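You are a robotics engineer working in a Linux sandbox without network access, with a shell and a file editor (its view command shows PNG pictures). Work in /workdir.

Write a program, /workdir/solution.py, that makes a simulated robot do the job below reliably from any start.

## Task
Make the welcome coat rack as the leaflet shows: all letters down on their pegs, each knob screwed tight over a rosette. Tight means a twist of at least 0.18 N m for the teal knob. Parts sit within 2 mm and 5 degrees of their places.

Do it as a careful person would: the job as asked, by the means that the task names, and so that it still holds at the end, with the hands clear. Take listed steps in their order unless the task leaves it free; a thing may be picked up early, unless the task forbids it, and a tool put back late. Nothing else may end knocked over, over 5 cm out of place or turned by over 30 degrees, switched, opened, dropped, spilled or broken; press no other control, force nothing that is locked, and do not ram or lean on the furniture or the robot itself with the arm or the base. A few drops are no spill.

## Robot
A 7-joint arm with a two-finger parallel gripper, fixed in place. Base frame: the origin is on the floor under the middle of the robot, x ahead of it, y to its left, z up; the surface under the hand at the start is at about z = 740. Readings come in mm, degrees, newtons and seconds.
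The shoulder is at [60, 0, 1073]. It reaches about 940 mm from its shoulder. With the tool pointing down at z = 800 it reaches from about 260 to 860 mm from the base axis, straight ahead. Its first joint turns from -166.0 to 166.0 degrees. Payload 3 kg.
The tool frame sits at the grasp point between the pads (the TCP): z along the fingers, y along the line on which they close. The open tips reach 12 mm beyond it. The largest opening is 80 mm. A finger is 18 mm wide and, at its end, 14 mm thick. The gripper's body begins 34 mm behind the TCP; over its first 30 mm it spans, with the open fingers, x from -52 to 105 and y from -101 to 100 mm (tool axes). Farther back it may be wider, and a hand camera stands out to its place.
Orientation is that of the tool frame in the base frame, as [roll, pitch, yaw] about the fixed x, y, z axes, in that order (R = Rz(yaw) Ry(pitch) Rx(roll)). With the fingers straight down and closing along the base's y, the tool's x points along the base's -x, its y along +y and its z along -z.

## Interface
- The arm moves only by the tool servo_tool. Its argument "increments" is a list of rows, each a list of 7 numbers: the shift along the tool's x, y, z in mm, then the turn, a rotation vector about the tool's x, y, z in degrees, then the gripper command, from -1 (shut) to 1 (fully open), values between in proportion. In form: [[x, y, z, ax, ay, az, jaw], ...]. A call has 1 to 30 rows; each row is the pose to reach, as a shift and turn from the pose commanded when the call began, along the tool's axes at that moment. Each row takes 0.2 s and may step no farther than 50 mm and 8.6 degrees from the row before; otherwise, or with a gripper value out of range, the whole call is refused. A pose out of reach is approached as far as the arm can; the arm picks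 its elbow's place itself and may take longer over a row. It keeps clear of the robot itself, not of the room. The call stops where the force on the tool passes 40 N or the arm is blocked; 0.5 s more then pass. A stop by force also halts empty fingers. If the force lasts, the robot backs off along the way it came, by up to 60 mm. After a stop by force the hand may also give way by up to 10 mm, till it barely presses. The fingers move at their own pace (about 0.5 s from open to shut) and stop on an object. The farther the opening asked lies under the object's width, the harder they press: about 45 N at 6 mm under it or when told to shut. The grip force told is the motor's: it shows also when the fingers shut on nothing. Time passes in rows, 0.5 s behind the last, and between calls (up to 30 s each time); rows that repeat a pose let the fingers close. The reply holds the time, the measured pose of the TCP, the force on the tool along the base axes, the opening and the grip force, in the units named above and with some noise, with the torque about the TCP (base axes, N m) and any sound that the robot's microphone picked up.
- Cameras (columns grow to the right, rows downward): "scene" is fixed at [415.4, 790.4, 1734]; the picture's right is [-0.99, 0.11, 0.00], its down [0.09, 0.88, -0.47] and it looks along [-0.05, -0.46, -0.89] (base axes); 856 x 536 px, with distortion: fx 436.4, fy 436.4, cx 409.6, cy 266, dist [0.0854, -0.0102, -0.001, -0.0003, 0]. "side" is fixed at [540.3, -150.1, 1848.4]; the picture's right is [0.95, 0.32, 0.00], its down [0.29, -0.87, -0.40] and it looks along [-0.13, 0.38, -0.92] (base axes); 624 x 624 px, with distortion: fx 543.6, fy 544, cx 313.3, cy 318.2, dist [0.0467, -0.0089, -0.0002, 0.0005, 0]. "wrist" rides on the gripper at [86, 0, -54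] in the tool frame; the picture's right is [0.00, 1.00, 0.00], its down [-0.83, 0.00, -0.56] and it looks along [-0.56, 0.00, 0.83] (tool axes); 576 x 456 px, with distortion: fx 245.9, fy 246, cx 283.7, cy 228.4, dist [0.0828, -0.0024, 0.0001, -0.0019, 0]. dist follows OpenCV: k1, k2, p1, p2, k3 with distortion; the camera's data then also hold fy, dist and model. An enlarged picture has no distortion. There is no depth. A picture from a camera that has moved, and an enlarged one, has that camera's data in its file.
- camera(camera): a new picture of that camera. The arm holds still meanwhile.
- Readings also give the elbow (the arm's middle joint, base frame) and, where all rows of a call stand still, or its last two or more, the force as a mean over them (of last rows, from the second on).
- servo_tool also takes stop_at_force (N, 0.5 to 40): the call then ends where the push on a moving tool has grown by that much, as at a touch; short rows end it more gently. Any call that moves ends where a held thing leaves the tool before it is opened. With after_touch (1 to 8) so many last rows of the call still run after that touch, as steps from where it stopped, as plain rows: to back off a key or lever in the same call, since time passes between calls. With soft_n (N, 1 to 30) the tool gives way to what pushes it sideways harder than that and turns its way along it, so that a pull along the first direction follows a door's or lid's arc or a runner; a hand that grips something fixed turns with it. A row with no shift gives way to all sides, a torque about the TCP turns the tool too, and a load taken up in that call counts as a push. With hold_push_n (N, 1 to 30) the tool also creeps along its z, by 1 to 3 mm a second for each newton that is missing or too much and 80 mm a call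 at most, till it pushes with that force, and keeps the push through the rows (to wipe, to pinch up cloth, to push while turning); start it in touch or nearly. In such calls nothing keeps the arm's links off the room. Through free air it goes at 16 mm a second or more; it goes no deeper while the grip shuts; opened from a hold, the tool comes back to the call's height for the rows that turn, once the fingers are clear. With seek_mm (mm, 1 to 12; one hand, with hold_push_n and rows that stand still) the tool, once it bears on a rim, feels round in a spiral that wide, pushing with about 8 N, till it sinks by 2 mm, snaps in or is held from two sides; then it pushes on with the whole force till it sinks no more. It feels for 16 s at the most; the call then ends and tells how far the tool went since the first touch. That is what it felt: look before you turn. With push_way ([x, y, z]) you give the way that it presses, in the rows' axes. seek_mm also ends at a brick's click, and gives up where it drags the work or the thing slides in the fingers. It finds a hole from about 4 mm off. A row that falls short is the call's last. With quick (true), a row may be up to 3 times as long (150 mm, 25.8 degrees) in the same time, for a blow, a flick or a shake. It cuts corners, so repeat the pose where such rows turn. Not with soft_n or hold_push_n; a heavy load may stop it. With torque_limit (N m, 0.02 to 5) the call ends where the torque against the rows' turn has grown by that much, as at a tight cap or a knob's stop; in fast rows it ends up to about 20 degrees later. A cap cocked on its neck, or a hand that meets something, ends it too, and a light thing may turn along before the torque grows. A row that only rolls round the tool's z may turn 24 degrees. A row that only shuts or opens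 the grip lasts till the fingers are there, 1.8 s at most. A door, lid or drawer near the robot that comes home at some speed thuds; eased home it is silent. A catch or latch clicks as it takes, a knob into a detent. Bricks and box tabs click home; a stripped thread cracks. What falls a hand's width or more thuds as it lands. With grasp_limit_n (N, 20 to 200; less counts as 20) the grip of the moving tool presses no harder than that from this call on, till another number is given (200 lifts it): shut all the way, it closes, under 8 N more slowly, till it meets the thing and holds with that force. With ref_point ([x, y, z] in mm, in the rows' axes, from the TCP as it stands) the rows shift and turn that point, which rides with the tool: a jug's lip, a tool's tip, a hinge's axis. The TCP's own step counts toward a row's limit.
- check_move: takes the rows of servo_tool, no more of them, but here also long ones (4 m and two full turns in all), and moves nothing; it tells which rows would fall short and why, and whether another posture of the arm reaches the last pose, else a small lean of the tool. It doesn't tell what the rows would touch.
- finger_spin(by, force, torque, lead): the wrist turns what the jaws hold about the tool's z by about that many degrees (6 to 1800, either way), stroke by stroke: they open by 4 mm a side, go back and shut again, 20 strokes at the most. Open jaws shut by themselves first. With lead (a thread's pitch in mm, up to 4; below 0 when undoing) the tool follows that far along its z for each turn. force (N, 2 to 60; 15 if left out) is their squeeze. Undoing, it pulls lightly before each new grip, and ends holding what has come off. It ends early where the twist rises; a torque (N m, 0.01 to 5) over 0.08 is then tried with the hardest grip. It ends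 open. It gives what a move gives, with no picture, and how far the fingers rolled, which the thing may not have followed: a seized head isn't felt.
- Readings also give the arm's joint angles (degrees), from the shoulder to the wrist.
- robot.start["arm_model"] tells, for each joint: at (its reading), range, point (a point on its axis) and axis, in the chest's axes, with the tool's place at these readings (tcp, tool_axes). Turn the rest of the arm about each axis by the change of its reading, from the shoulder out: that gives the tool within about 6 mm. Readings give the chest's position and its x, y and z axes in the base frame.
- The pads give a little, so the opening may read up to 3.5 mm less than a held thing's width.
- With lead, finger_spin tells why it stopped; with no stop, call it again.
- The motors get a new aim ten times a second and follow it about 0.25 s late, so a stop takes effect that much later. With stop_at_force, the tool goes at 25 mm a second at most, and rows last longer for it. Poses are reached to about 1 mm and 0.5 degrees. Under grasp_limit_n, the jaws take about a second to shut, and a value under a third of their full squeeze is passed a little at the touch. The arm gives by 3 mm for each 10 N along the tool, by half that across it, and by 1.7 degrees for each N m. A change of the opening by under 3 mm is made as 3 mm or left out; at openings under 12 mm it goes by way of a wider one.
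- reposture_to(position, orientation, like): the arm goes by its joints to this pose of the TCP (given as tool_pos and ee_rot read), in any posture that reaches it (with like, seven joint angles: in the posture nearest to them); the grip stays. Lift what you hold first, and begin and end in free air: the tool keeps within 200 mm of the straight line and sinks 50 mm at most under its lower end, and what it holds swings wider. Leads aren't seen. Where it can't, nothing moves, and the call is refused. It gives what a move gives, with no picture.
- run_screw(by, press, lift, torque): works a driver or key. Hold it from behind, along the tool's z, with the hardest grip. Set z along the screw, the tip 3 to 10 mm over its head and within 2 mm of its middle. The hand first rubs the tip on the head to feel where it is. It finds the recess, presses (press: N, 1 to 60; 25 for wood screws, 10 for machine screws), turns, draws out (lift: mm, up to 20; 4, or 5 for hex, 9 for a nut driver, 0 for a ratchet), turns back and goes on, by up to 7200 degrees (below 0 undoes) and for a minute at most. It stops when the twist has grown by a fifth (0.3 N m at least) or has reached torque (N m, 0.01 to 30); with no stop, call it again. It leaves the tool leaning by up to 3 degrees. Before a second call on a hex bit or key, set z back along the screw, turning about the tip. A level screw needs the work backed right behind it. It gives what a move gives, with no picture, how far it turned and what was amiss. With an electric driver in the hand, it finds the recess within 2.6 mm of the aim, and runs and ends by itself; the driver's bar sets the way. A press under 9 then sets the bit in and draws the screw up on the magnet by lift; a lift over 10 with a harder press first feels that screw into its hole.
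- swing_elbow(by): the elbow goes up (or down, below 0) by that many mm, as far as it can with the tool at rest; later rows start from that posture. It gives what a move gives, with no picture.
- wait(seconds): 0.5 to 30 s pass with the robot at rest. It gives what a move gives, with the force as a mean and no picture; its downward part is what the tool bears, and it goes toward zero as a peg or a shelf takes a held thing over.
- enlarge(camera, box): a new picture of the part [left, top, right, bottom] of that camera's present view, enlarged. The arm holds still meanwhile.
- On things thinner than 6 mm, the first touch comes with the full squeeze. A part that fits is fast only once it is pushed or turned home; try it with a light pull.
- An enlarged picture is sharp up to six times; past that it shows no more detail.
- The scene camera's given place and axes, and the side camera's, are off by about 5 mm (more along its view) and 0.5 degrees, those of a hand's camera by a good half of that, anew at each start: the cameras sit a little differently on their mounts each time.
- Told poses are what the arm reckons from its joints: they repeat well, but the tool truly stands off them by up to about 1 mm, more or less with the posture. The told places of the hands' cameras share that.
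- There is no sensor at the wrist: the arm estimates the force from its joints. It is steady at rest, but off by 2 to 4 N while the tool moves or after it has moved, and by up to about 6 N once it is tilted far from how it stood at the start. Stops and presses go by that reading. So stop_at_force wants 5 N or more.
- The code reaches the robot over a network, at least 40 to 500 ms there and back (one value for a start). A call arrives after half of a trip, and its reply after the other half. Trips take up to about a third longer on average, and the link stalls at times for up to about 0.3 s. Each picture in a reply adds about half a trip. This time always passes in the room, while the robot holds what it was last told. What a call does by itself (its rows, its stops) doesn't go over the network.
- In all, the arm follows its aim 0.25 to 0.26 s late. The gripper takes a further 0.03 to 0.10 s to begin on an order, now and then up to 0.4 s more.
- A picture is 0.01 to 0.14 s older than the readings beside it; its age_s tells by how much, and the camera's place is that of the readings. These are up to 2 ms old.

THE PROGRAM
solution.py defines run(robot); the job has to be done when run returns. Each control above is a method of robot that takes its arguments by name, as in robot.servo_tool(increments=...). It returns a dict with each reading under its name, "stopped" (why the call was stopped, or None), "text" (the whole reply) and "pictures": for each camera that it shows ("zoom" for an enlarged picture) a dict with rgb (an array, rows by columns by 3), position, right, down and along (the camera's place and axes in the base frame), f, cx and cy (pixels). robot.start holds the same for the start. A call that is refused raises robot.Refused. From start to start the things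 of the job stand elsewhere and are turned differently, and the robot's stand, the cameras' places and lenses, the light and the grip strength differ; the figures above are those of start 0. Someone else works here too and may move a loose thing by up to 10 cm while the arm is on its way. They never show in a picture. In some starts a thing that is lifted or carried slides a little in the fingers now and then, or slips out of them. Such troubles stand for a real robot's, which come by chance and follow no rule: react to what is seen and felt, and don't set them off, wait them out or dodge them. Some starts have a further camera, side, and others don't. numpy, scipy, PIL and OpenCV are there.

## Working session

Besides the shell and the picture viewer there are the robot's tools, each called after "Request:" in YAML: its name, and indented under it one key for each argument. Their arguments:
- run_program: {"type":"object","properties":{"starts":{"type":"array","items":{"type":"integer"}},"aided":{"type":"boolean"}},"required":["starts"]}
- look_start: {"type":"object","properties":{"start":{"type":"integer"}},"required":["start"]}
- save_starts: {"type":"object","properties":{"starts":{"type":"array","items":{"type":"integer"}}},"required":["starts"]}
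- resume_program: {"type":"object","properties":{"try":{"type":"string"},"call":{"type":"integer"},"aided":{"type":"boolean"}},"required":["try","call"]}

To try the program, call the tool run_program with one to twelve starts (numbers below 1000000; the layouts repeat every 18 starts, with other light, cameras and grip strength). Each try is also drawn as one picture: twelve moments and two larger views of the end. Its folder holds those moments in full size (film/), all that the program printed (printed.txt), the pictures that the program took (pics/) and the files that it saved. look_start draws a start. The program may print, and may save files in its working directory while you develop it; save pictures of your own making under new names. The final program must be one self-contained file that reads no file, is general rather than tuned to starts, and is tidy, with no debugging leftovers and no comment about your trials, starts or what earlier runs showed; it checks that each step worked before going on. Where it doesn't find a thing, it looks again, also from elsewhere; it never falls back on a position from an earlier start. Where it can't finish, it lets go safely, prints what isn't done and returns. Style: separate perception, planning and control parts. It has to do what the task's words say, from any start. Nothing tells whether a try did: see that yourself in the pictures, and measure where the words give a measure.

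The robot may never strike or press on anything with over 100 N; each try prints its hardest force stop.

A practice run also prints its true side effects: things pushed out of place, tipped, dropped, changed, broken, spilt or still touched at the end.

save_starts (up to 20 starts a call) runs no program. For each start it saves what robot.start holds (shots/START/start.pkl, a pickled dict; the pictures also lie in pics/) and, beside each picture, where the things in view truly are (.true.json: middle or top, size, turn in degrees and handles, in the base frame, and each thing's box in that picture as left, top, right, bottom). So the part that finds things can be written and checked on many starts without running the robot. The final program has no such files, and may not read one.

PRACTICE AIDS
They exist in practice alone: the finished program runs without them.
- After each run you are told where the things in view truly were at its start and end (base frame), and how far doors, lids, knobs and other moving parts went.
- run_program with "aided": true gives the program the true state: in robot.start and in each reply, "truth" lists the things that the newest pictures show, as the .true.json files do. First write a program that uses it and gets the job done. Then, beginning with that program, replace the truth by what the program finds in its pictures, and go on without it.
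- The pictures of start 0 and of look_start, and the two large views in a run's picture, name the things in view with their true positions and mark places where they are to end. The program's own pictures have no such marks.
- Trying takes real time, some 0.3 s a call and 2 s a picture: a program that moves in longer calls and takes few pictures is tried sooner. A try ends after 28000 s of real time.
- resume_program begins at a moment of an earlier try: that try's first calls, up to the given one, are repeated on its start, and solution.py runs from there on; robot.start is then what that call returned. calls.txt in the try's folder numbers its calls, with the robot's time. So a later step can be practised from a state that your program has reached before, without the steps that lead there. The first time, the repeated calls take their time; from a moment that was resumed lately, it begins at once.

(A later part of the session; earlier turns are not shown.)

```bash
cd /workdir; cat src/d_planning.py
```

```text
# ======================================================================================
# Planning: which part, which grip, which way
# ======================================================================================

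# ---- the arm's reach
#
# A stance is a pose of the hand as [x, y, z, roll, tilt x, tilt y]. Roll is the heading of the tool's x
# against the direction from the shoulder, so that a line between stances never winds up the wrist.

SHOULDER = np.array([60.0, 0.0, 1073.0])
FINGERS_DOWN = turn([180, 0, 0])
MIDDLE_ROLL = 225.0
ROLL_RANGE = 165.0
FOREARM = turn([0, 33, 0])[:, 0]
UPPER_ARM_LENGTH, FOREARM_LENGTH = 326.6, 392.8
WRIST_REACH = 715.0
NEAREST_REACH = 250.0


def hand_pose(position, yaw, pitch=0.0):
    return make_pose(position, turn([0, 0, yaw]) @ FINGERS_DOWN @ turn([0, pitch, 0]))


def to_stance(pose, near_roll=MIDDLE_ROLL):
    level = pose[:3, :3] @ FINGERS_DOWN.T
    yaw = yaw_of(level)
    roll = (yaw - heading(pose[:3, 3] - SHOULDER) - near_roll + 180) % 360 - 180 + near_roll
    return np.r_[pose[:3, 3], roll, turn_vector(turn([0, 0, -yaw]) @ level)[:2]]


def to_pose(stance):
    yaw = heading(stance[:3] - SHOULDER) + stance[3]
    return make_pose(stance[:3], turn([0, 0, yaw]) @ turn([*stance[4:], 0]) @ FINGERS_DOWN)


def stance_from(start, pose):
    """The stance of a pose; close to the start's roll it keeps to the start's winding."""
    stance = to_stance(pose, start[3])
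    return stance if abs(stance[3] - start[3]) < 25 else to_stance(pose)


def row_count(start, end, pace):
    """How many rows a line between stances takes, at pace mm a row and a matching rate of turn."""
    change = end - start
    swing = heading(end[:3] - SHOULDER) - heading(start[:3] - SHOULDER)
    turning = math.hypot(abs(change[3]) + abs((swing + 180) % 360 - 180), *change[4:])
    return max(math.ceil(np.linalg.norm(change[:3]) / pace), math.ceil(turning / 7.0), 1)


def glide(start, end, pace):
    return [to_pose(stance) for stance in np.linspace(start, end, row_count(start, end, pace) + 1)[1:]]


def wrist_frame(pose):
    """The tool frame turned about its z, so that its x points the way the forearm does."""
    down = pose[:3, 2]
    forearm = turn([0, 0, heading(pose[:3, 3] - 207 * down - SHOULDER)]) @ FOREARM
    out = unit(forearm - (forearm @ down) * down)
    return make_pose(pose[:3, 3], np.column_stack([out, np.cross(down, out), down]))


def spare_reach(pose):
    """By how many mm the pose lies inside the arm's reach. Close by, the wrist's bend limits the tilt."""
    wrist = apply(wrist_frame(pose), [-88, 0, -207]) - SHOULDER
    stretch = np.linalg.norm(wrist)
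    kink = (FOREARM_LENGTH ** 2 + stretch ** 2 - UPPER_ARM_LENGTH ** 2) / (2 * FOREARM_LENGTH * stretch)
    forearm_dip = angle_between(wrist, UP) - 78 + math.degrees(math.acos(min(kink, 1.0)))
    tool_dip = math.degrees(math.atan2(-pose[2, 2], pose[:2, 2] @ unit(wrist[:2])))
    return min(WRIST_REACH - stretch, np.linalg.norm(pose[:2, 3] - SHOULDER[:2]) - NEAREST_REACH,
               4 * (tool_dip - forearm_dip + 25))


def spare_roll(pose):
    """By how many degrees the last joint stays inside its range."""
    roll, twist = to_stance(pose)[3], -heading(pose[:3, 0] @ wrist_frame(pose)[:3, :3])
    return ROLL_RANGE - abs(roll + (twist - roll + 180) % 360 - 180 - MIDDLE_ROLL)


# ---- grips

LOOK_HEIGHT = 42.0

# Where on a part the pads close (x, y), along which heading, and on what width; the best first.
PINCHES = {
    "W": [(-21.75, 0, 90, 56), (21.75, 0, 90, 56), (0, 22, 0, 71.6)],
    "E": [(-4, 0, 90, 56), (-11, 0, 90, 56), (9, 0, 90, 56), (-3.5, 0, 0, 34.2),
          (-0.55, -20, 0, 40.1), (-0.55, 20, 0, 40.1)],
    "L": [(-11, 0, 90, 56), (-0.3, -21, 0, 37), (-12.2, 14, 0, 13.2)],
    "C": [(0, 0, across, 55.5) for across in (90, 80, 100, 70, 110, 60, 120, 50, 130)],
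    "O": [(0, 0, across, 55.2) for across in sorted(range(0, 180, 10), key=lambda a: abs(a - 90))],
    "M": [(-22, 0, 90, 56), (22, 0, 90, 56), (0, 0, 0, 60.1), (0, -18, 0, 60.1), (0, 18, 0, 60.1)],
    "rosette": [(0, 0, across, 47.1) for across in range(15, 180, 30)],
    "knob": [(0, 0, across, 36.1) for across in range(0, 180, 10)],
}
PITCHES = (0, 12, -12, 22, -22, 30, 36, 42, 47)
STEEP_PITCHES = (-30, -36, 51)
SIDE_PITCHES = (90, -90, -127, -128)
UNDERSIDE_PITCHES = (180, 160, -160)


@dataclass(eq=False)
class Grip:
    """The tool's pose in a part's frame, the width between the pads there, and how wide they open.
    resting is how the part lies on the table when it is put down with this grip."""
    pose: np.ndarray
    width: float
    opening: float
    cost: float
    resting: np.ndarray = field(default_factory=lambda: np.eye(4))
    hooks: bool = False

    def fits(self, gap):
        """Whether shut fingers that read this gap hold the part as meant."""
        return -4.5 < gap - self.width < 2.5


def make_grips(kind, pitches, tight=False):
    """The grips at these pitches. Those for tight places are shallower and open less; those from the
    side or from below put the part down on its side or upside down."""
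    shape, grips = SHAPES[kind], []
    for (rank, (x, y, across, width)), side, pitch in itertools.product(
            enumerate(PINCHES[kind]), (-90, 90), pitches):
        lean = math.radians(abs(pitch))
        height = 2.3 + 0.28 * shape.height * tight + (FINGERTIP - 5) * abs(math.cos(lean)) + 9 * math.sin(lean)
        height = 22.5 + 3 * tight if kind == "knob" else height if abs(pitch) < 90 else shape.height - height
        grip = Grip(hand_pose([x, y, height], across + side, pitch) @ make_pose([0, 0, -5]), width,
                    min(width + (7 if tight else 12), 80.0),
                    abs(pitch) / 8 + 3 * tight + (0 if kind in ROUND_KINDS else 0.4 * rank))
        if abs(pitch) >= 90:
            grip.resting[:3, :3] = turn(-90 * round(pitch / 90) * grip.pose[:3, 1])
            grip.resting[2, 3] = -apply(grip.resting, shape.corners)[:, 2].min()
            grip.cost += apply(grip.resting, shape.bulk)[:, 2].mean() / 4
        grips.append(grip)
    return grips


def catching_spots(kind, pull):
    """Where a fingertip's corner can drag a flat part along pull: in a hole or behind an inner wall,
    with so much of the part ahead of it that it does not tip."""
    slab, solid = SHAPES[kind].pieces[0], SHAPES[kind].solid
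    beside = (slab.points + 4.5 * slab.out)[::3]
    inner = beside[(solid.distance(at_height(beside, 1)) < 0) & ~slab.covers(beside)]
    spots = np.vstack([LETTER_HOLES.get(kind, (0, 0)), inner])
    return spots[slab.covers(spots + 6.5 * pull) & (solid.distance(at_height(spots + 14 * pull, 1)) < 0)]


def make_hooks(kind, pull):
    """The grips that set the lowest corner of one open fingertip in a catching spot."""
    top, grips = SHAPES[kind].height, []
    for yaw, pitch, lean in itertools.product((-20, -10, 0, 10, 20), (27, 35, 43), (-15, -8, 8, 15)):
        pose = nudged(hand_pose([0, 0, top - 1], heading(-pull) + yaw, pitch), [0, 0, 0, lean, 0, 0])
        pose = pose @ make_pose([9, -math.copysign(54, lean), -FINGERTIP])
        for x, y in catching_spots(kind, pull):
            off_centre = abs(x * pull[1] - y * pull[0])
            cost = 12 + pitch / 16 + abs(yaw) / 20 + off_centre / 10
            grips.append(Grip(shifted(pose, [x, y, 0]), 80.0, 80.0, cost, hooks=True))
    return grips


UPRIGHT_GRIPS = {kind: make_grips(kind, (0,)) for kind in PINCHES}
PITCHED_GRIPS = {kind: make_grips(kind, PITCHES) for kind in PINCHES}
RIGHTING_GRIPS = {kind: [grip for tight in (False, True) for grip in make_grips(kind, PITCHES + STEEP_PITCHES, tight)]
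                  for kind in PINCHES}
SIDE_GRIPS = {kind: make_grips(kind, SIDE_PITCHES) for kind in PINCHES}
UNDERSIDE_GRIPS = {kind: make_grips(kind, UNDERSIDE_PITCHES) for kind in PINCHES}


@functools.lru_cache(maxsize=None)
def hand_cluster(opening):
    return Cluster(hand_solids(opening) + HAND_FITTINGS)


def clearance(obstacles, hand, pose):
    return min(obstacles.clearance(hand, pose), obstacles.clearance(WRIST, wrist_frame(pose)))


def backed_off(pose, distance):
    """The tool pose raised in such a way that the pads stay in their planes."""
    closing = pose[:3, 1]
    return shifted(pose, distance * unit(UP - closing[2] * closing))


def awkwardness(obstacles, pose, opening, spare=0.0):
    """The cost of taking hold or letting go at a tool pose: infinite if the hand can't, with spare
    mm of room left over."""
    hand, reach = hand_cluster(opening), spare_reach(pose) - 4 * spare
    if reach < 0 or (roll := spare_roll(pose) - 2 * spare) < 0:
        return math.inf
    if apply(pose, hand.corners)[:, 2].min() < TABLE_HEIGHT + min(spare, 0):
        return math.inf
    room = min(clearance(obstacles, hand, backed_off(pose, rise)) for rise in (0, LOOK_HEIGHT)) - spare
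    if room < 0:
        return math.inf
    return max(0, 8 - room) / 3 + max(0, 20 - reach) / 6 + max(0, 40 - roll) / 20


# ---- the work place

@dataclass
class Bench:
    """All that is known of the work place."""
    plank: np.ndarray = None
    steps: list = field(default_factory=leaflet_steps)
    table: Table = None
    leaflet: np.ndarray = None
    loose: list = field(default_factory=list)

    @property
    def seats(self):
        return [seat for step in self.steps for seat in step]

    @property
    def hub(self):
        """A point before the plank, where the hand has room to turn."""
        return apply(self.plank, [0, -80, 0])

    def seat_pose(self, seat):
        return self.plank @ make_pose(seat.place)

    def seated_solids(self, beside=None):
        """The parts on the plank; given a seat, only those on other pins."""
        return [SHAPES[seat.kind].solid.at(self.seat_pose(seat)) for seat in self.seats
                if seat.filled and not (beside and seat.place[:2] == beside.place[:2])]

    def loose_solids(self, but=None):
        return [part.solid for part in self.loose if part is not but]

    def fixtures(self):
        """All but the loose parts that can block a view."""
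        return [LEAFLET.at(self.leaflet).grown(8), PLANK.solid.at(self.plank), *self.seated_solids()]

    def strays(self):
        """The loose parts that do not stand level on the table."""
        return [part for part in self.loose if part.tilt > 5 or part.pose[2, 3] > TABLE_HEIGHT + 5]

    def crowded_parts(self):
        """The loose parts that lie so close to something that they may be leaning on it."""
        return [part for part in self.loose
                if self.obstacles(but=part).clearance(Cluster([part.solid]), np.eye(4)) < 8]

    def obstacles(self, but=None):
        """What the hand has to keep off, with the walls at the table's right and far edges."""
        right, far = self.table.half
        walls = [box_corners((right + 14, right + 400), (-far - 100, far), (0, 1000)),
                 box_corners((-right, right), (far + 5, far + 400), (0, 1000))]
        pins = [pin.at(self.plank) for pin in PIN_SOLIDS]
        return Cluster([PLANK.solid.at(self.plank).grown(1), LEAFLET.at(self.leaflet).grown(4), *pins,
                        *self.seated_solids(), *(solid.grown(1.5) for solid in self.loose_solids(but)),
                        *(Solid.around(wall).at(self.table.frame) for wall in walls)])


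# ---- choosing a transfer

@dataclass
class Transfer:
    """A part is taken with a grip and brought to a goal: its seat, or a better spot on the table."""
    part: Part
    grip: Grip
    goal: np.ndarray
    cost: float
    seat: Seat = None

    @property
    def pick_pose(self):
        return self.part.pose @ self.grip.pose


def cheapest(transfers):
    return min((transfer for transfer in transfers if transfer and transfer.cost < math.inf),
               key=lambda transfer: transfer.cost, default=None)


class Planner:
    """Chooses the transfers that lead to filling one seat."""

    def __init__(self, bench, seat):
        self.bench, self.seat = bench, seat
        self.endings = {}
        self.tried_poses = []

    def plan(self, roll):
        """The next transfer for a hand at this roll: a stray to the seat or the table, else a part to
        the seat, else to a better spot, else a neighbour out of its way. None if there is none."""
        self.endings = self.find_endings()
        parts, strays = [part for part in self.bench.loose if part.kind == self.seat.kind], self.bench.strays()
        return (cheapest(self.direct(part, part.pose, roll) for part in strays if part in parts)
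                or cheapest(self.rescue(part) for part in strays)
                or cheapest(self.direct(part, part.pose, roll) for part in parts)
                or cheapest(option for part in parts for option in (self.regrip(part), self.drag(part)))
                or cheapest(self.clearing(part, other) for part in parts for other in self.bench.loose
                            if 0 < level_distance(part.pose, other.pose) < 160))

    def find_endings(self):
        """For each upright grip, the (cost, goal, roll) of the ways in which it can seat the part."""
        kind, obstacles = self.seat.kind, self.bench.obstacles()
        endings = collections.defaultdict(list)
        for grip, yaw in itertools.product(UPRIGHT_GRIPS[kind], TWIN_YAWS.get(kind, (0,))):
            goal = self.bench.seat_pose(self.seat) @ level_pose(0, 0, 0, yaw)
            cost = awkwardness(obstacles, shifted(goal @ grip.pose, UP), grip.opening)
            roll = to_stance(goal @ grip.pose)[3]
            if cost < math.inf:
                endings[grip].append((cost + (abs(roll - 180) / 60 if kind in ROUND_KINDS else 0), goal, roll))
        return endings

    def grip_cost(self, obstacles, pose, grip, spare=0.0):
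        """The cost of using a grip at a tool pose; it rises with each earlier try close to that pose."""
        cost = awkwardness(obstacles, pose, grip.opening, spare) + grip.cost
        if cost < math.inf:
            changes = [np.abs(step_between(pose, tried)) for tried in self.tried_poses]
            cost += 2 * sum(change[:3].max() < 15 and change[3:].max() < 12 for change in changes)
        return cost

    def direct(self, part, pose, roll=MIDDLE_ROLL, spare=0.0):
        """The cheapest transfer straight to the seat, if the part lies at this pose."""
        obstacles, options = self.bench.obstacles(but=part), []
        for grip, ways in self.endings.items():
            pick_roll = to_stance(pose @ grip.pose)[3]
            cost = self.grip_cost(obstacles, pose @ grip.pose, grip, spare) + abs(pick_roll - roll) / 120
            options += [Transfer(part, grip, goal, cost + more + abs(end_roll - pick_roll) / 200, self.seat)
                        for more, goal, end_roll in ways]
        return cheapest(options)

    def regrip(self, part):
        return self.relocation(part, PITCHED_GRIPS, lambda goal: self.direct(part, goal, spare=5))

    def clearing(self, part, other):
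        return self.relocation(other, PITCHED_GRIPS, lambda goal: level_distance(goal, part.pose) > 170)

    def rescue(self, part):
        """The transfer that stands a stray upright on the table, else one that brings it a step nearer
        to that: onto its side, or out into the open."""
        def open_to(grips):
            return lambda goal: len(self.holds(part, goal, grips)) > 1

        return (self.relocation(part, RIGHTING_GRIPS)
                or self.relocation(part, SIDE_GRIPS, open_to(RIGHTING_GRIPS))
                or self.relocation(part, UNDERSIDE_GRIPS, open_to(SIDE_GRIPS)))

    def holds(self, part, pose, grips):
        """The (cost, grip) of the grips that can take the part if it lies at this pose, cheapest first."""
        obstacles = self.bench.obstacles(but=part)
        holds = [(self.grip_cost(obstacles, pose @ grip.pose, grip), grip) for grip in grips[part.kind]]
        return sorted((hold for hold in holds if hold[0] < math.inf), key=lambda hold: hold[0])

    def relocation(self, part, grips, suits=None):
        holds = self.holds(part, part.pose, grips)
        return self.put_down(part, holds[:8], suits) if holds else None

    def put_down(self, part, holds, suits=None):
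        """The cheapest transfer, with one of the holds, to a free spot on the table that suits."""
        obstacles, best = self.bench.obstacles(but=part), None
        for effort, spot in self.free_spots(part, obstacles):
            if best and effort + holds[0][0] > best.cost:
                break
            option = cheapest([best] + [
                Transfer(part, grip, spot @ grip.resting,
                         effort + cost + awkwardness(obstacles, spot @ grip.resting @ grip.pose, grip.opening, 2))
                for cost, grip in holds])
            if option is not best and (suits is None or suits(option.goal)):
                best = option
        return best

    def free_spots(self, part, obstacles):
        """The (effort, pose) of clear places on the table for the part, the easiest first."""
        body = Cluster([SHAPES[part.kind].solid])
        toward = unit((self.bench.hub - part.pose[:3, 3]) * [1, 1, 0])
        turns = (0, 30, -30, 60, -60, 90, -90, 135, -135, 180)
        bearings = (0, 25, -25, 50, -50, 85, -85, 125, -125, 180)
        ways = itertools.product((0, 35, 60, 90, 125, 170, 220, 280, 350, 430, 520), bearings, turns)
        for effort, distance, bearing, yaw in sorted(
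                (d / 50 + abs(b) / 100 + abs(y) / 45, d, b, y) for d, b, y in ways if d or not b):
            place = part.pose[:3, 3] + distance * turn([0, 0, bearing]) @ toward
            goal = level_pose(*place[:2], self.bench.table.frame[2, 3], yaw_of(part.pose) + yaw)
            if self.bench.table.margin(goal[:3, 3]) > 55 and obstacles.clearance(body, goal) > 15:
                yield effort, goal

    def drag(self, part):
        """The cheapest way to draw a flat part nearer with a fingertip."""
        if part.kind == "knob" or part.tilt > 5:
            return None
        obstacles, body = self.bench.obstacles(but=part), Cluster([SHAPES[part.kind].solid])
        outward, options = heading(part.pose[:3, 3] - SHOULDER), []
        for bearing in range(-45, 46, 15):
            pull = -turn([0, 0, outward + bearing])[:, 0]
            stroke = 0
            while stroke < 60 and obstacles.clearance(body, shifted(part.pose, (stroke + 10) * pull)) > 0:
                stroke += 10
            goal = shifted(part.pose, stroke * pull)
            if stroke < 20 or self.bench.table.margin(goal[:3, 3]) < 45:
                continue
            for grip in make_hooks(part.kind, pull @ part.pose[:3, :2]):
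                cost = self.grip_cost(obstacles, part.pose @ grip.pose, grip) + abs(bearing) / 25 - stroke / 15
                if cost < math.inf:
                    options.append(Transfer(part, grip, goal, cost + awkwardness(obstacles, goal @ grip.pose, 80.0)))
        return cheapest(options)


# ---- choosing viewpoints and routes

SLIDE = 10.0


def viewpoints(bench, point, roll):
    """Up to three poses from which the hand camera sees a point from sides that lie far apart,
    in the order that suits a hand at this roll."""
    obstacles, outward, options = bench.obstacles(), heading(point - SHOULDER), []
    for angle in range(90, 361, 15):
        poses = (hand_pose([*point[:2], TABLE_HEIGHT + 125], outward + angle, pitch) @ make_pose([back, 0, 0])
                 for pitch in (0, 15) for back in (0, 30, 60, 90))
        options += itertools.islice((pose for pose in poses if awkwardness(obstacles, pose, 80.0, 6) < math.inf), 1)

    def baseline(poses):
        eyes = [apply(pose, CAMERA_PLACE) for pose in poses]
        return min((np.linalg.norm(a - b) for a, b in itertools.combinations(eyes, 2)), default=0)

    chosen = max(itertools.combinations(options, min(3, len(options))), key=baseline)
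    return chosen if roll < MIDDLE_ROLL else chosen[::-1]


def retreats(bench, place):
    """The place itself, and those to which the hand might draw in from it to turn or to cross over."""
    ways = [unit(bench.hub[:2] - place), -bench.leaflet[:2, 1], unit(SHOULDER[:2] - place)]
    return [place] + [place + length * way for way in ways for length in (50, 130, 250)]


def plan_route(bench, start, goal, opening, load=None):
    """The stances by which the hand gets to a pose: up, across at the lowest clear height, and down.
    Near the leaflet or a wall it draws in to turn. A load, in the tool frame, stays over the table and
    has room to slide down in the fingers."""
    end = stance_from(start, goal)
    carried = [load.solid, load.solid.at(make_pose(SLIDE * UP))] if load else []
    hand = Cluster(hand_solids(opening) + HAND_FITTINGS + carried)
    obstacles = bench.obstacles()

    @functools.lru_cache(maxsize=None)
    def risk(a, b):
        total = 0.0
        for pose in glide(np.array(a), np.array(b), 15) if a != b else []:
            room = clearance(obstacles, hand, pose)
            total += max(0, 10 - room) / 2 + 50 * max(0, -room, -spare_reach(pose))
            if load:
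                total += max(0, 70 - bench.table.margin(pose[:3, 3])) / 8
            if total > 500:
                break
        return total

    options = []
    for rise, leave, arrive in itertools.product(
            (0, 15, 35, 60, 110), retreats(bench, start[:2]), retreats(bench, end[:2])):
        height = max(start[2], end[2]) + rise
        stops = [start, np.r_[start[:2], height, start[3:]], np.r_[leave, height, start[3:]],
                 np.r_[arrive, height, end[3:]], np.r_[end[:2], height, end[3:]], end]
        options.append((sum(row_count(a, b, 40) for a, b in zip(stops, stops[1:])) + rise / 4, stops))
    best_cost, best = math.inf, None
    for cost, stops in sorted(options, key=lambda option: option[0]):
        for leg in (0, 4, 1, 3, 2):
            if cost < best_cost:
                cost += risk(tuple(stops[leg]), tuple(stops[leg + 1]))
        if cost < best_cost:
            best_cost, best = cost, stops
    return [b for a, b in zip(best, best[1:]) if np.abs(b - a).max() > 0.01]
```

```bash
cd /workdir; cat src/e_control.py src/f_job.py
```

```text
# ======================================================================================
# Control: the arm, the fingers and the hand camera
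# ======================================================================================

class Setback(Exception):
    """A step did not work."""


class Arm:
    """The robot, moved by poses in the base frame. load is the part it holds, in the tool frame."""

    def __init__(self, robot):
        self.robot = robot
        self.opening = 80.0
        self.load = None
        self.note(robot.start)
        self.mount = invert(self.pose) @ told_pose(robot.start["pictures"]["wrist"])

    def note(self, reply):
        """Keeps a reply's readings and returns why its call stopped, if it did."""
        self.pose = make_pose(reply["tool_pos"], Rotation.from_euler("xyz", reply["ee_rot"], True).as_matrix())
        joints = reply["joint angles"]
        self.stance = to_stance(self.pose, 180 - joints[6] - joints[4] * math.cos(math.radians(joints[5])))
        self.wound_up = abs(joints[2]) > 45 or abs(joints[4]) > 90
        self.gap = reply["finger_gap"]
        return reply["stopped"]

    def order(self, control, **arguments):
        try:
            return self.note(control(**arguments))
        except self.robot.Refused as refusal:
            raise Setback(f"the robot refused a move: {refusal}") from refusal

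    def follow(self, poses, **options):
        for first in range(0, len(poses), 30):
            rows = [[*step_between(self.pose, pose).tolist(), self.opening / 40 - 1]
                    for pose in poses[first:first + 30]]
            stopped = self.order(self.robot.servo_tool, increments=rows, **options)
            if stopped:
                return stopped
        return None

    def move_through(self, stances, pace=40.0):
        """Goes through free air from stance to stance, coming to rest at each."""
        for stance in stances:
            goal = to_pose(stance)
            for _ in range(2):
                if stopped := self.follow(glide(self.stance, stance, pace) + [goal]):
                    raise Setback(stopped)
                if self.is_at(goal):
                    break
            else:
                raise Setback("the arm fell short of a pose")

    def move(self, pose, pace=40.0):
        self.move_through([stance_from(self.stance, pose)], pace)

    def swing_to(self, pose):
        """Goes through wide free air by the joints, to the posture that has the elbow straight up."""
        like = [heading(pose[:3, 3] - SHOULDER), 0, 0, 130, 0, 50, 180 - to_stance(pose)[3]]
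        angles = Rotation.from_matrix(pose[:3, :3]).as_euler("xyz", True)
        with contextlib.suppress(self.robot.Refused):
            self.note(self.robot.reposture_to(position=pose[:3, 3].tolist(), orientation=angles.tolist(), like=like))
        if not self.is_at(pose):
            self.move(pose)

    def rise(self, height):
        self.move(backed_off(self.pose, height), 12.0)

    def settle(self, pose):
        """Reaches a pose closely; a small step away and back overcomes the joints' friction."""
        self.move(pose, 8.0)
        for _ in range(3):
            if level_distance(self.pose, pose) < 0.3:
                break
            self.follow([shifted(pose, 2 * UP), pose, pose])

    def feel_toward(self, pose, pace, force):
        """Goes toward a pose till it gets there or feels that force."""
        self.follow(glide(self.stance, stance_from(self.stance, pose), pace) + [pose], stop_at_force=force)

    def seek_hole(self):
        """Feels round for the way in, from where the load bears on its pins, and pushes it home."""
        self.follow([self.pose] * 5, hold_push_n=15, seek_mm=4)

    def is_at(self, pose):
        return np.abs(step_between(self.pose, pose)).max() < 3

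    def height_over(self, pose):
        return self.pose[2, 3] - pose[2, 3]

    def set_opening(self, opening):
        self.opening = opening
        self.follow([self.pose] * 3)

    def spin(self, angle, twist):
        """Turns a knob clockwise, stroke by stroke; tells whether it resisted with that twist."""
        self.load = None
        stopped = self.order(self.robot.finger_spin, by=angle, lead=THREAD_PITCH, torque=twist)
        self.opening = self.gap
        if stopped and "twist" not in stopped:
            raise Setback(stopped)
        return bool(stopped)

    def look(self, camera="wrist"):
        picture = self.robot.camera(camera=camera)["pictures"][camera]
        screens = [solid.grown(1.5).at(self.pose) for solid in hand_solids(self.gap + 4.5)]
        return View(picture, self.pose @ self.mount if camera == "wrist" else None, screens)


# ======================================================================================
# The job
# ======================================================================================

SURVEY_HEIGHT = 1045.0
PARK_HEIGHT = 900.0

# Places in the plank's frame from which the hand camera looks at the table: a round, and a second one.
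TABLE_VIEWPOINTS = [[(-300, -120), (-300, 70), (-20, 50), (240, 50), (240, -120)],
                    [(300, -40), (120, -150), (-160, -150), (-380, -30), (-200, 150)]]
# The same for the plank, as x, y, z, yaw and pitch of the hand.
PLANK_VIEWPOINTS = [(0, -20, 178, -90, 10), (0, -45, 88, -90, 28), (-110, -20, 98, 0, 0), (110, -20, 98, 180, 0)]


class Pilot:
    """Takes the hand about the bench, clear of all that is known to stand there."""

    def __init__(self, arm, bench):
        self.arm, self.bench = arm, bench

    def travel(self, pose):
        if self.arm.wound_up or self.arm.pose[2, 3] > SURVEY_HEIGHT - 20:
            self.park(to_stance(pose)[3])
        self.follow_route(pose)

    def park(self, roll):
        """Brings the hand over the hub at that roll, with the elbow straight up."""
        def over_hub(angle):
            return to_pose(np.r_[self.bench.hub[:2], PARK_HEIGHT, np.clip(angle, 75, 375), 0, 0])

        if self.arm.pose[2, 3] < SURVEY_HEIGHT - 20:
            self.follow_route(over_hub(self.arm.stance[3]))
        self.arm.swing_to(over_hub(roll))

    def follow_route(self, pose):
        arm = self.arm
        opening, pace = (arm.gap + 2, 22.0) if arm.load else (arm.opening, 40.0)
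        arm.move_through(plan_route(self.bench, arm.stance, pose, opening, arm.load), pace)


class Scout:
    """Looks at the work place and keeps the bench up to date."""

    def __init__(self, pilot):
        self.pilot, self.arm, self.bench = pilot, pilot.arm, pilot.bench

    def look_down(self, point):
        """A view from high over a point, or from as near to it as the arm gets."""
        outward = heading(point - SHOULDER)
        pose = hand_pose([*point[:2], SURVEY_HEIGHT], outward + 180)
        while spare_reach(pose) < 25:
            far = level_distance(pose, make_pose(SHOULDER)) > 2 * NEAREST_REACH
            pose = shifted(pose, turn([0, 0, outward]) @ [-10 if far else 10, 0, 0])
        self.arm.swing_to(pose)
        view = self.arm.look()
        if self.arm.load:
            view.screens.append(self.arm.load.solid.at(self.arm.pose).grown(3))
        return view

    def locate_plank(self):
        """Finds the plank, and returns the view that shows it."""
        start = self.arm.pose[:3, 3]
        for bearing in (0, 30, -30):
            if bearing or self.bench.plank is None:
                aside = SHOULDER + 380 * turn([0, 0, heading(start - SHOULDER) + bearing])[:, 0]
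                rough = find_plank([self.look_down(aside), self.arm.look("scene")], start, 1700, SHOULDER)
            else:
                rough = self.bench.plank
            if rough is None:
                continue
            view = self.look_down(apply(rough, [-20, -130, 0]))
            rough = find_plank([view], rough[:3, 3], 900, SHOULDER)
            if rough is not None and self.refit_plank(view, rough, 5.0):
                return view
        raise Setback("the plank can't be found")

    def refit_plank(self, view, guess, doubt, screens=()):
        """Fits the plank about doubt mm from the guess; tells whether it is there."""
        spread = np.array([doubt, doubt, 1.5, 0.2, 0.2, doubt / 5])
        rack = Rack([seat for seat in self.bench.seats if seat.filled])
        fit = fit_shape([view], rack, guess, spread, screens=screens)
        if fit.support > LEAST_SUPPORT:
            self.bench.plank = fit.pose
        return fit.support > LEAST_SUPPORT

    def plank_views(self):
        for x, y, z, yaw, pitch in PLANK_VIEWPOINTS:
            self.arm.move(self.bench.plank @ hand_pose([x, y, z], yaw, pitch))
            yield self.arm.look()

    def calibrate(self):
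        """Finds how the camera sits on the hand, from how the plank looks from several sides."""
        self.locate_plank()
        views = list(self.plank_views())
        fits = [fit_shape([view], PLANK, self.bench.plank, np.array([3, 3, 2, 0.3, 0.3, 0.6])) for view in views]
        if min(fit.support for fit in fits) < LEAST_SUPPORT:
            raise Setback("the plank is not where it was")
        correction, self.bench.plank = mount_correction(views, fits)
        self.arm.mount = nudged(self.arm.mount, correction)

    def survey(self, lead=None):
        """Finds the plank, the table, the leaflet and the parts that are still to be fitted. lead is a
        point near which a part may have fallen."""
        bench, views = self.bench, [self.locate_plank()]
        for viewpoints in TABLE_VIEWPOINTS:
            views += [self.look_down(apply(bench.plank, [x, y, 0])) for x, y in viewpoints]
            bench.table = bench.table or find_table(views, bench.plank)
            bench.leaflet = find_leaflet(views, bench.plank)
            if bench.leaflet is None:
                continue
            bench.loose = []
            bench.loose = find_parts(views, bench.table, bench.fixtures(), self.missing_kinds())
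            if not self.arm.load:
                self.find_strays(views, lead)
            if not self.missing_kinds():
                return
        if bench.leaflet is None:
            raise Setback("the leaflet can't be found")

    def missing_kinds(self):
        wanted = collections.Counter(seat.kind for seat in self.bench.seats if not seat.filled)
        known = collections.Counter(part.kind for part in [*self.bench.loose, self.arm.load] if part)
        return list((wanted - known).elements())

    def find_strays(self, views, lead):
        """Looks from close by at the parts that may be leaning, and for those that are missing: where
        the views show their colour, and at the lead."""
        bench = self.bench
        for part in bench.crowded_parts():
            self.examine(part)
        for kind in self.missing_kinds():
            known = [LEAFLET.at(bench.leaflet), *bench.seated_solids(), *bench.loose_solids()]
            places = stray_places(views, bench.table, kind, known)
            for point in places[:1] + ([] if lead is None else [lead]) + places[1:2]:
                part = Part(kind, make_pose(point))
                if self.examine(part):
                    bench.loose.append(part)
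                    break

    def examine(self, part):
        """Finds from several sides how a part truly lies; tells whether it is anywhere near."""
        bench, views = self.bench, []
        self.arm.opening = 80.0
        for pose in viewpoints(bench, part.middle, self.arm.stance[3]):
            self.pilot.travel(pose)
            views.append(self.arm.look())
        fit = fit_stray(views, part.kind, part.middle, bench.fixtures() + bench.loose_solids(but=part))
        if found := fit.support > LEAST_SUPPORT and fit.edge_count > 150:
            part.pose = fit.pose
        return found

    def sight(self, part, doubt=3.0):
        """Finds a loose part exactly, from close by; tells whether it lies as was thought."""
        screens = self.bench.fixtures() + self.bench.loose_solids(but=part)
        fit = fit_lying(self.arm.look(), part.kind, part.pose, doubt, screens)
        if fit.support > SURE_SUPPORT:
            part.pose = nearest_twin(part.kind, fit.pose, part.pose)
        return fit.support > SURE_SUPPORT

    def sight_load(self, view):
        """Finds how the load sits in the fingers."""
        load, tool = self.arm.load, self.arm.pose
        fit = fit_held(view, load, tool)
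        if fit.support <= LEAST_SUPPORT:
            raise Setback(f"the {load.kind} has slipped in the fingers")
        load.pose = invert(tool) @ fit.pose

    def align(self):
        """Finds both the load and the plank under it in one picture."""
        view = self.arm.look()
        self.sight_load(view)
        if not self.refit_plank(view, self.bench.plank, 2.0, [self.arm.load.solid.at(self.arm.pose).grown(2)]):
            raise Setback("the plank is not where it was")

    def is_seated(self, seat, goal, view):
        """Whether the view shows the seat's part at its goal, a pose in the plank's frame."""
        place, screens = self.bench.plank @ goal, self.bench.seated_solids(beside=seat)
        fit = fit_shape([view], SHAPES[seat.kind], place, np.array([1, 1, 1.5, 0.5, 0.5, 0.5]), screens=screens)
        miss = step_between(place, fit.pose)
        return fit.support > LEAST_SUPPORT and np.linalg.norm(miss[:3]) < 2 and np.abs(miss[3:]).max() < 5


TOUCH = 10.0
TIGHT_TWISTS = (0.26, 0.26, 0.26, 0.26, 0.26, 0.21)


class Job:
    """Fills the seats one after the other."""

    def __init__(self, robot):
        self.arm, self.bench = Arm(robot), Bench()
        self.pilot = Pilot(self.arm, self.bench)
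        self.scout = Scout(self.pilot)
        self.grip = None
        self.taken_from = None
        self.trouble_spot = None

    def assemble(self):
        self.prepare()
        for seat in self.bench.seats:
            self.fill(seat)

    def prepare(self):
        for tries_left in (2, 1, 0):
            try:
                self.arm.rise(SURVEY_HEIGHT - self.arm.pose[2, 3])
                self.scout.calibrate()
                self.scout.survey()
                return
            except Setback:
                if not tries_left:
                    raise

    def fill(self, seat):
        planner, setback, idle_rounds = Planner(self.bench, seat), None, 0
        for _ in range(14):
            idle_rounds += 1
            try:
                if setback:
                    self.recover(planner)
                    setback = None
                transfer = self.approach(planner)
                planner.tried_poses.append(transfer.pick_pose)
                idle_rounds = 0
                self.carry_out(transfer)
            except Setback as trouble:
                setback = trouble
            if seat.filled:
                return
            if idle_rounds == 4:
                break
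        raise setback or Setback(f"the {seat.kind} stays out of reach")

    def recover(self, planner):
        """Backs off, lays down what is still in the hand, and looks at everything anew."""
        self.back_off()
        with contextlib.suppress(Setback):
            self.put_back(planner)
        self.back_off()
        self.pilot.park(180)
        self.scout.survey(self.trouble_spot)
        self.put_back(planner)

    def back_off(self):
        """Goes up out of the work; fingers that have no proper hold open first."""
        arm = self.arm
        if arm.load and not self.grip.fits(arm.gap):
            arm.load = None
        if arm.pose[2, 3] < PARK_HEIGHT - 50:
            self.trouble_spot = arm.pose[:3, 3]
        if not arm.load and self.grip and arm.opening < self.grip.opening:
            self.let_go()
        if arm.pose[2, 3] < self.bench.plank[2, 3] + LOOK_HEIGHT:
            arm.rise(LOOK_HEIGHT)

    def put_back(self, planner):
        if not self.arm.load:
            return
        transfer = planner.put_down(Part(self.arm.load.kind, self.taken_from), [(0.0, self.grip)])
        if transfer is None:
            raise Setback("there is no free spot on the table")
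        self.lay_down(transfer)

    def approach(self, planner):
        """Brings the open hand over the next part to move, and returns the transfer for it."""
        bench, examined = self.bench, None
        for _ in range(5):
            transfer = planner.plan(self.arm.stance[3])
            if transfer is None:
                raise Setback(f"no {planner.seat.kind} is within reach")
            part, planned = transfer.part, transfer.pick_pose
            self.arm.opening = transfer.grip.opening
            self.pilot.travel(backed_off(planned, LOOK_HEIGHT))
            if part is examined or self.scout.sight(part):
                cost = awkwardness(bench.obstacles(but=part), transfer.pick_pose, transfer.grip.opening, -0.7)
                if cost < math.inf and np.abs(step_between(planned, transfer.pick_pose)).max() < 10:
                    return transfer
            elif self.scout.examine(part):
                examined = part
            else:
                raise Setback(f"the {part.kind} is not where it was")
        raise Setback(f"the {planner.seat.kind} can't be made out")

    def carry_out(self, transfer):
        self.grip = transfer.grip
        if transfer.grip.hooks:
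            self.draw_nearer(transfer)
            return
        self.reach_down(transfer.pick_pose)
        self.take(transfer.part)
        if transfer.seat:
            self.seat_load(transfer.seat, invert(self.bench.plank) @ transfer.goal)
        else:
            self.lift()
            self.lay_down(transfer)

    def reach_down(self, pose):
        self.arm.move(backed_off(pose, 30), 12.0)
        self.arm.feel_toward(pose, 4.0, TOUCH)
        if self.arm.height_over(pose) > 2:
            raise Setback("the fingers met something on their way down")

    def draw_nearer(self, transfer):
        """Presses a fingertip's corner lightly into a hollow of the part, and drags it along."""
        arm, part, hook = self.arm, transfer.part, transfer.pick_pose
        self.reach_down(shifted(hook, 6 * UP))
        arm.settle(shifted(hook, 6 * UP))
        arm.feel_toward(shifted(hook, -7 * UP), 1.2, 0.6 * TOUCH)
        start, stroke = shifted(arm.pose, -1.5 * UP), transfer.goal[:3, 3] - part.pose[:3, 3]
        arm.follow([shifted(start, share * stroke) for share in np.linspace(0, 1, 20)], stop_at_force=2 * TOUCH)
        part.pose = shifted(part.pose, (arm.pose - start)[:3, 3] * [1, 1, 0])
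        arm.rise(LOOK_HEIGHT)
        self.scout.sight(part, 6.0)

    def take(self, part):
        arm = self.arm
        arm.set_opening(0)
        self.check_grip(part.kind)
        self.bench.loose.remove(part)
        self.taken_from = part.pose
        arm.load = Part(part.kind, invert(arm.pose) @ part.pose)

    def lift(self):
        self.arm.rise(LOOK_HEIGHT)
        self.check_grip(self.arm.load.kind)

    def check_grip(self, kind):
        if not self.grip.fits(self.arm.gap):
            raise Setback(f"the fingers have no proper hold of the {kind}")

    def let_go(self):
        self.arm.set_opening(self.grip.opening)
        self.arm.load = None

    def lay_down(self, transfer):
        arm, kind = self.arm, self.arm.load.kind
        self.pilot.travel(shifted(transfer.goal @ self.grip.pose, LOOK_HEIGHT * UP))
        self.check_grip(kind)
        with contextlib.suppress(Setback):
            self.scout.sight_load(arm.look())
        target = transfer.goal @ invert(arm.load.pose)
        arm.move(shifted(target, LOOK_HEIGHT * UP), 12.0)
        arm.feel_toward(shifted(target, 4 * UP), 4.0, TOUCH)
        if arm.height_over(target) < 6:
            arm.feel_toward(shifted(target, -2 * UP), 1.2, TOUCH)
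        if arm.height_over(target) > 12:
            raise Setback(f"the {kind} met something on its way down")
        self.bench.loose.append(Part(kind, transfer.goal))
        self.let_go()
        arm.rise(LOOK_HEIGHT)

    def seat_load(self, seat, goal):
        """Puts the load on its pins; goal is its pose there, in the plank's frame."""
        arm = self.arm
        on_thread = seat.kind == "knob" and level_distance(self.taken_from, self.bench.seat_pose(seat)) < 2.5
        if not on_thread:
            self.lift()
            self.thread_on(seat, goal)
        if seat.kind == "knob":
            self.screw_tight(seat)
        self.let_go()
        arm.rise(LOOK_HEIGHT)
        view = arm.look()
        self.scout.refit_plank(view, self.bench.plank, 2.0, [SHAPES[seat.kind].solid.at(self.bench.plank @ goal)])
        seat.filled = self.scout.is_seated(seat, goal, view)
        if not seat.filled:
            raise Setback(f"the {seat.kind} is not down in its place")

    def thread_on(self, seat, goal):
        """Lowers the load over its pins as far as it goes without turning."""
        arm, bench = self.arm, self.bench
        tips = (STUD if seat.kind in ROUND_KINDS else PEG)[-1][1] - seat.place[2]
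        rest = THREAD_LENGTH if seat.kind == "knob" else 0.0
        hover = tips + (20 if seat.kind in ROUND_KINDS else 16)
        for _ in range(3):
            self.pilot.travel(shifted(bench.plank @ goal @ invert(arm.load.pose), hover * UP))
            self.check_grip(seat.kind)
            self.scout.align()
            target = bench.plank @ goal @ invert(arm.load.pose)
            if awkwardness(bench.obstacles(), shifted(target, (rest + 1) * UP), self.grip.opening, -2) == math.inf:
                raise Setback(f"the {seat.kind} has slipped in the fingers")
            arm.settle(shifted(target, (tips + 2.5) * UP))
            arm.feel_toward(shifted(target, (rest - 6) * UP), 1.2, TOUCH)
            if rest + 1.2 < arm.height_over(target) < tips + 1.5:
                arm.seek_hole()
            self.check_grip(seat.kind)
            if -3 < arm.height_over(target) - rest < 1.5:
                return
            arm.rise(hover - arm.height_over(target))
        raise Setback(f"the {seat.kind} does not go on")

    def screw_tight(self, seat):
        arm = self.arm
        for twist in TIGHT_TWISTS:
            if arm.spin(720, twist) and arm.spin(90, twist):
                return
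            centre = (self.bench.seat_pose(seat) @ self.grip.pose)[:3, 3]
            arm.settle(hand_pose(centre + THREAD_LENGTH / 3 * UP, heading(arm.pose[:3, 0])))
        raise Setback("the knob does not get tight")

    def withdraw(self):
        """Lets go of what the hand still holds, at a safe place, and takes the hand clear."""
        arm = self.arm
        if self.bench.leaflet is None:
            return
        with contextlib.suppress(Setback):
            self.back_off()
            self.put_back(Planner(self.bench, None))
        with contextlib.suppress(Setback):
            if arm.load:
                arm.feel_toward(shifted(arm.pose, (TABLE_HEIGHT - arm.pose[2, 3]) * UP), 4.0, TOUCH)
                self.let_go()
                arm.rise(LOOK_HEIGHT)
            self.pilot.park(180)


def run(robot):
    job = Job(robot)
    try:
        job.assemble()
    except (Setback, ArithmeticError, ValueError) as trouble:
        print(f"Stopped: {trouble}.")
    job.withdraw()
    missing = [seat.kind for seat in job.bench.seats if not seat.filled]
    print("Not fitted: " + ", ".join(missing) if missing else "The coat rack is finished.")
```

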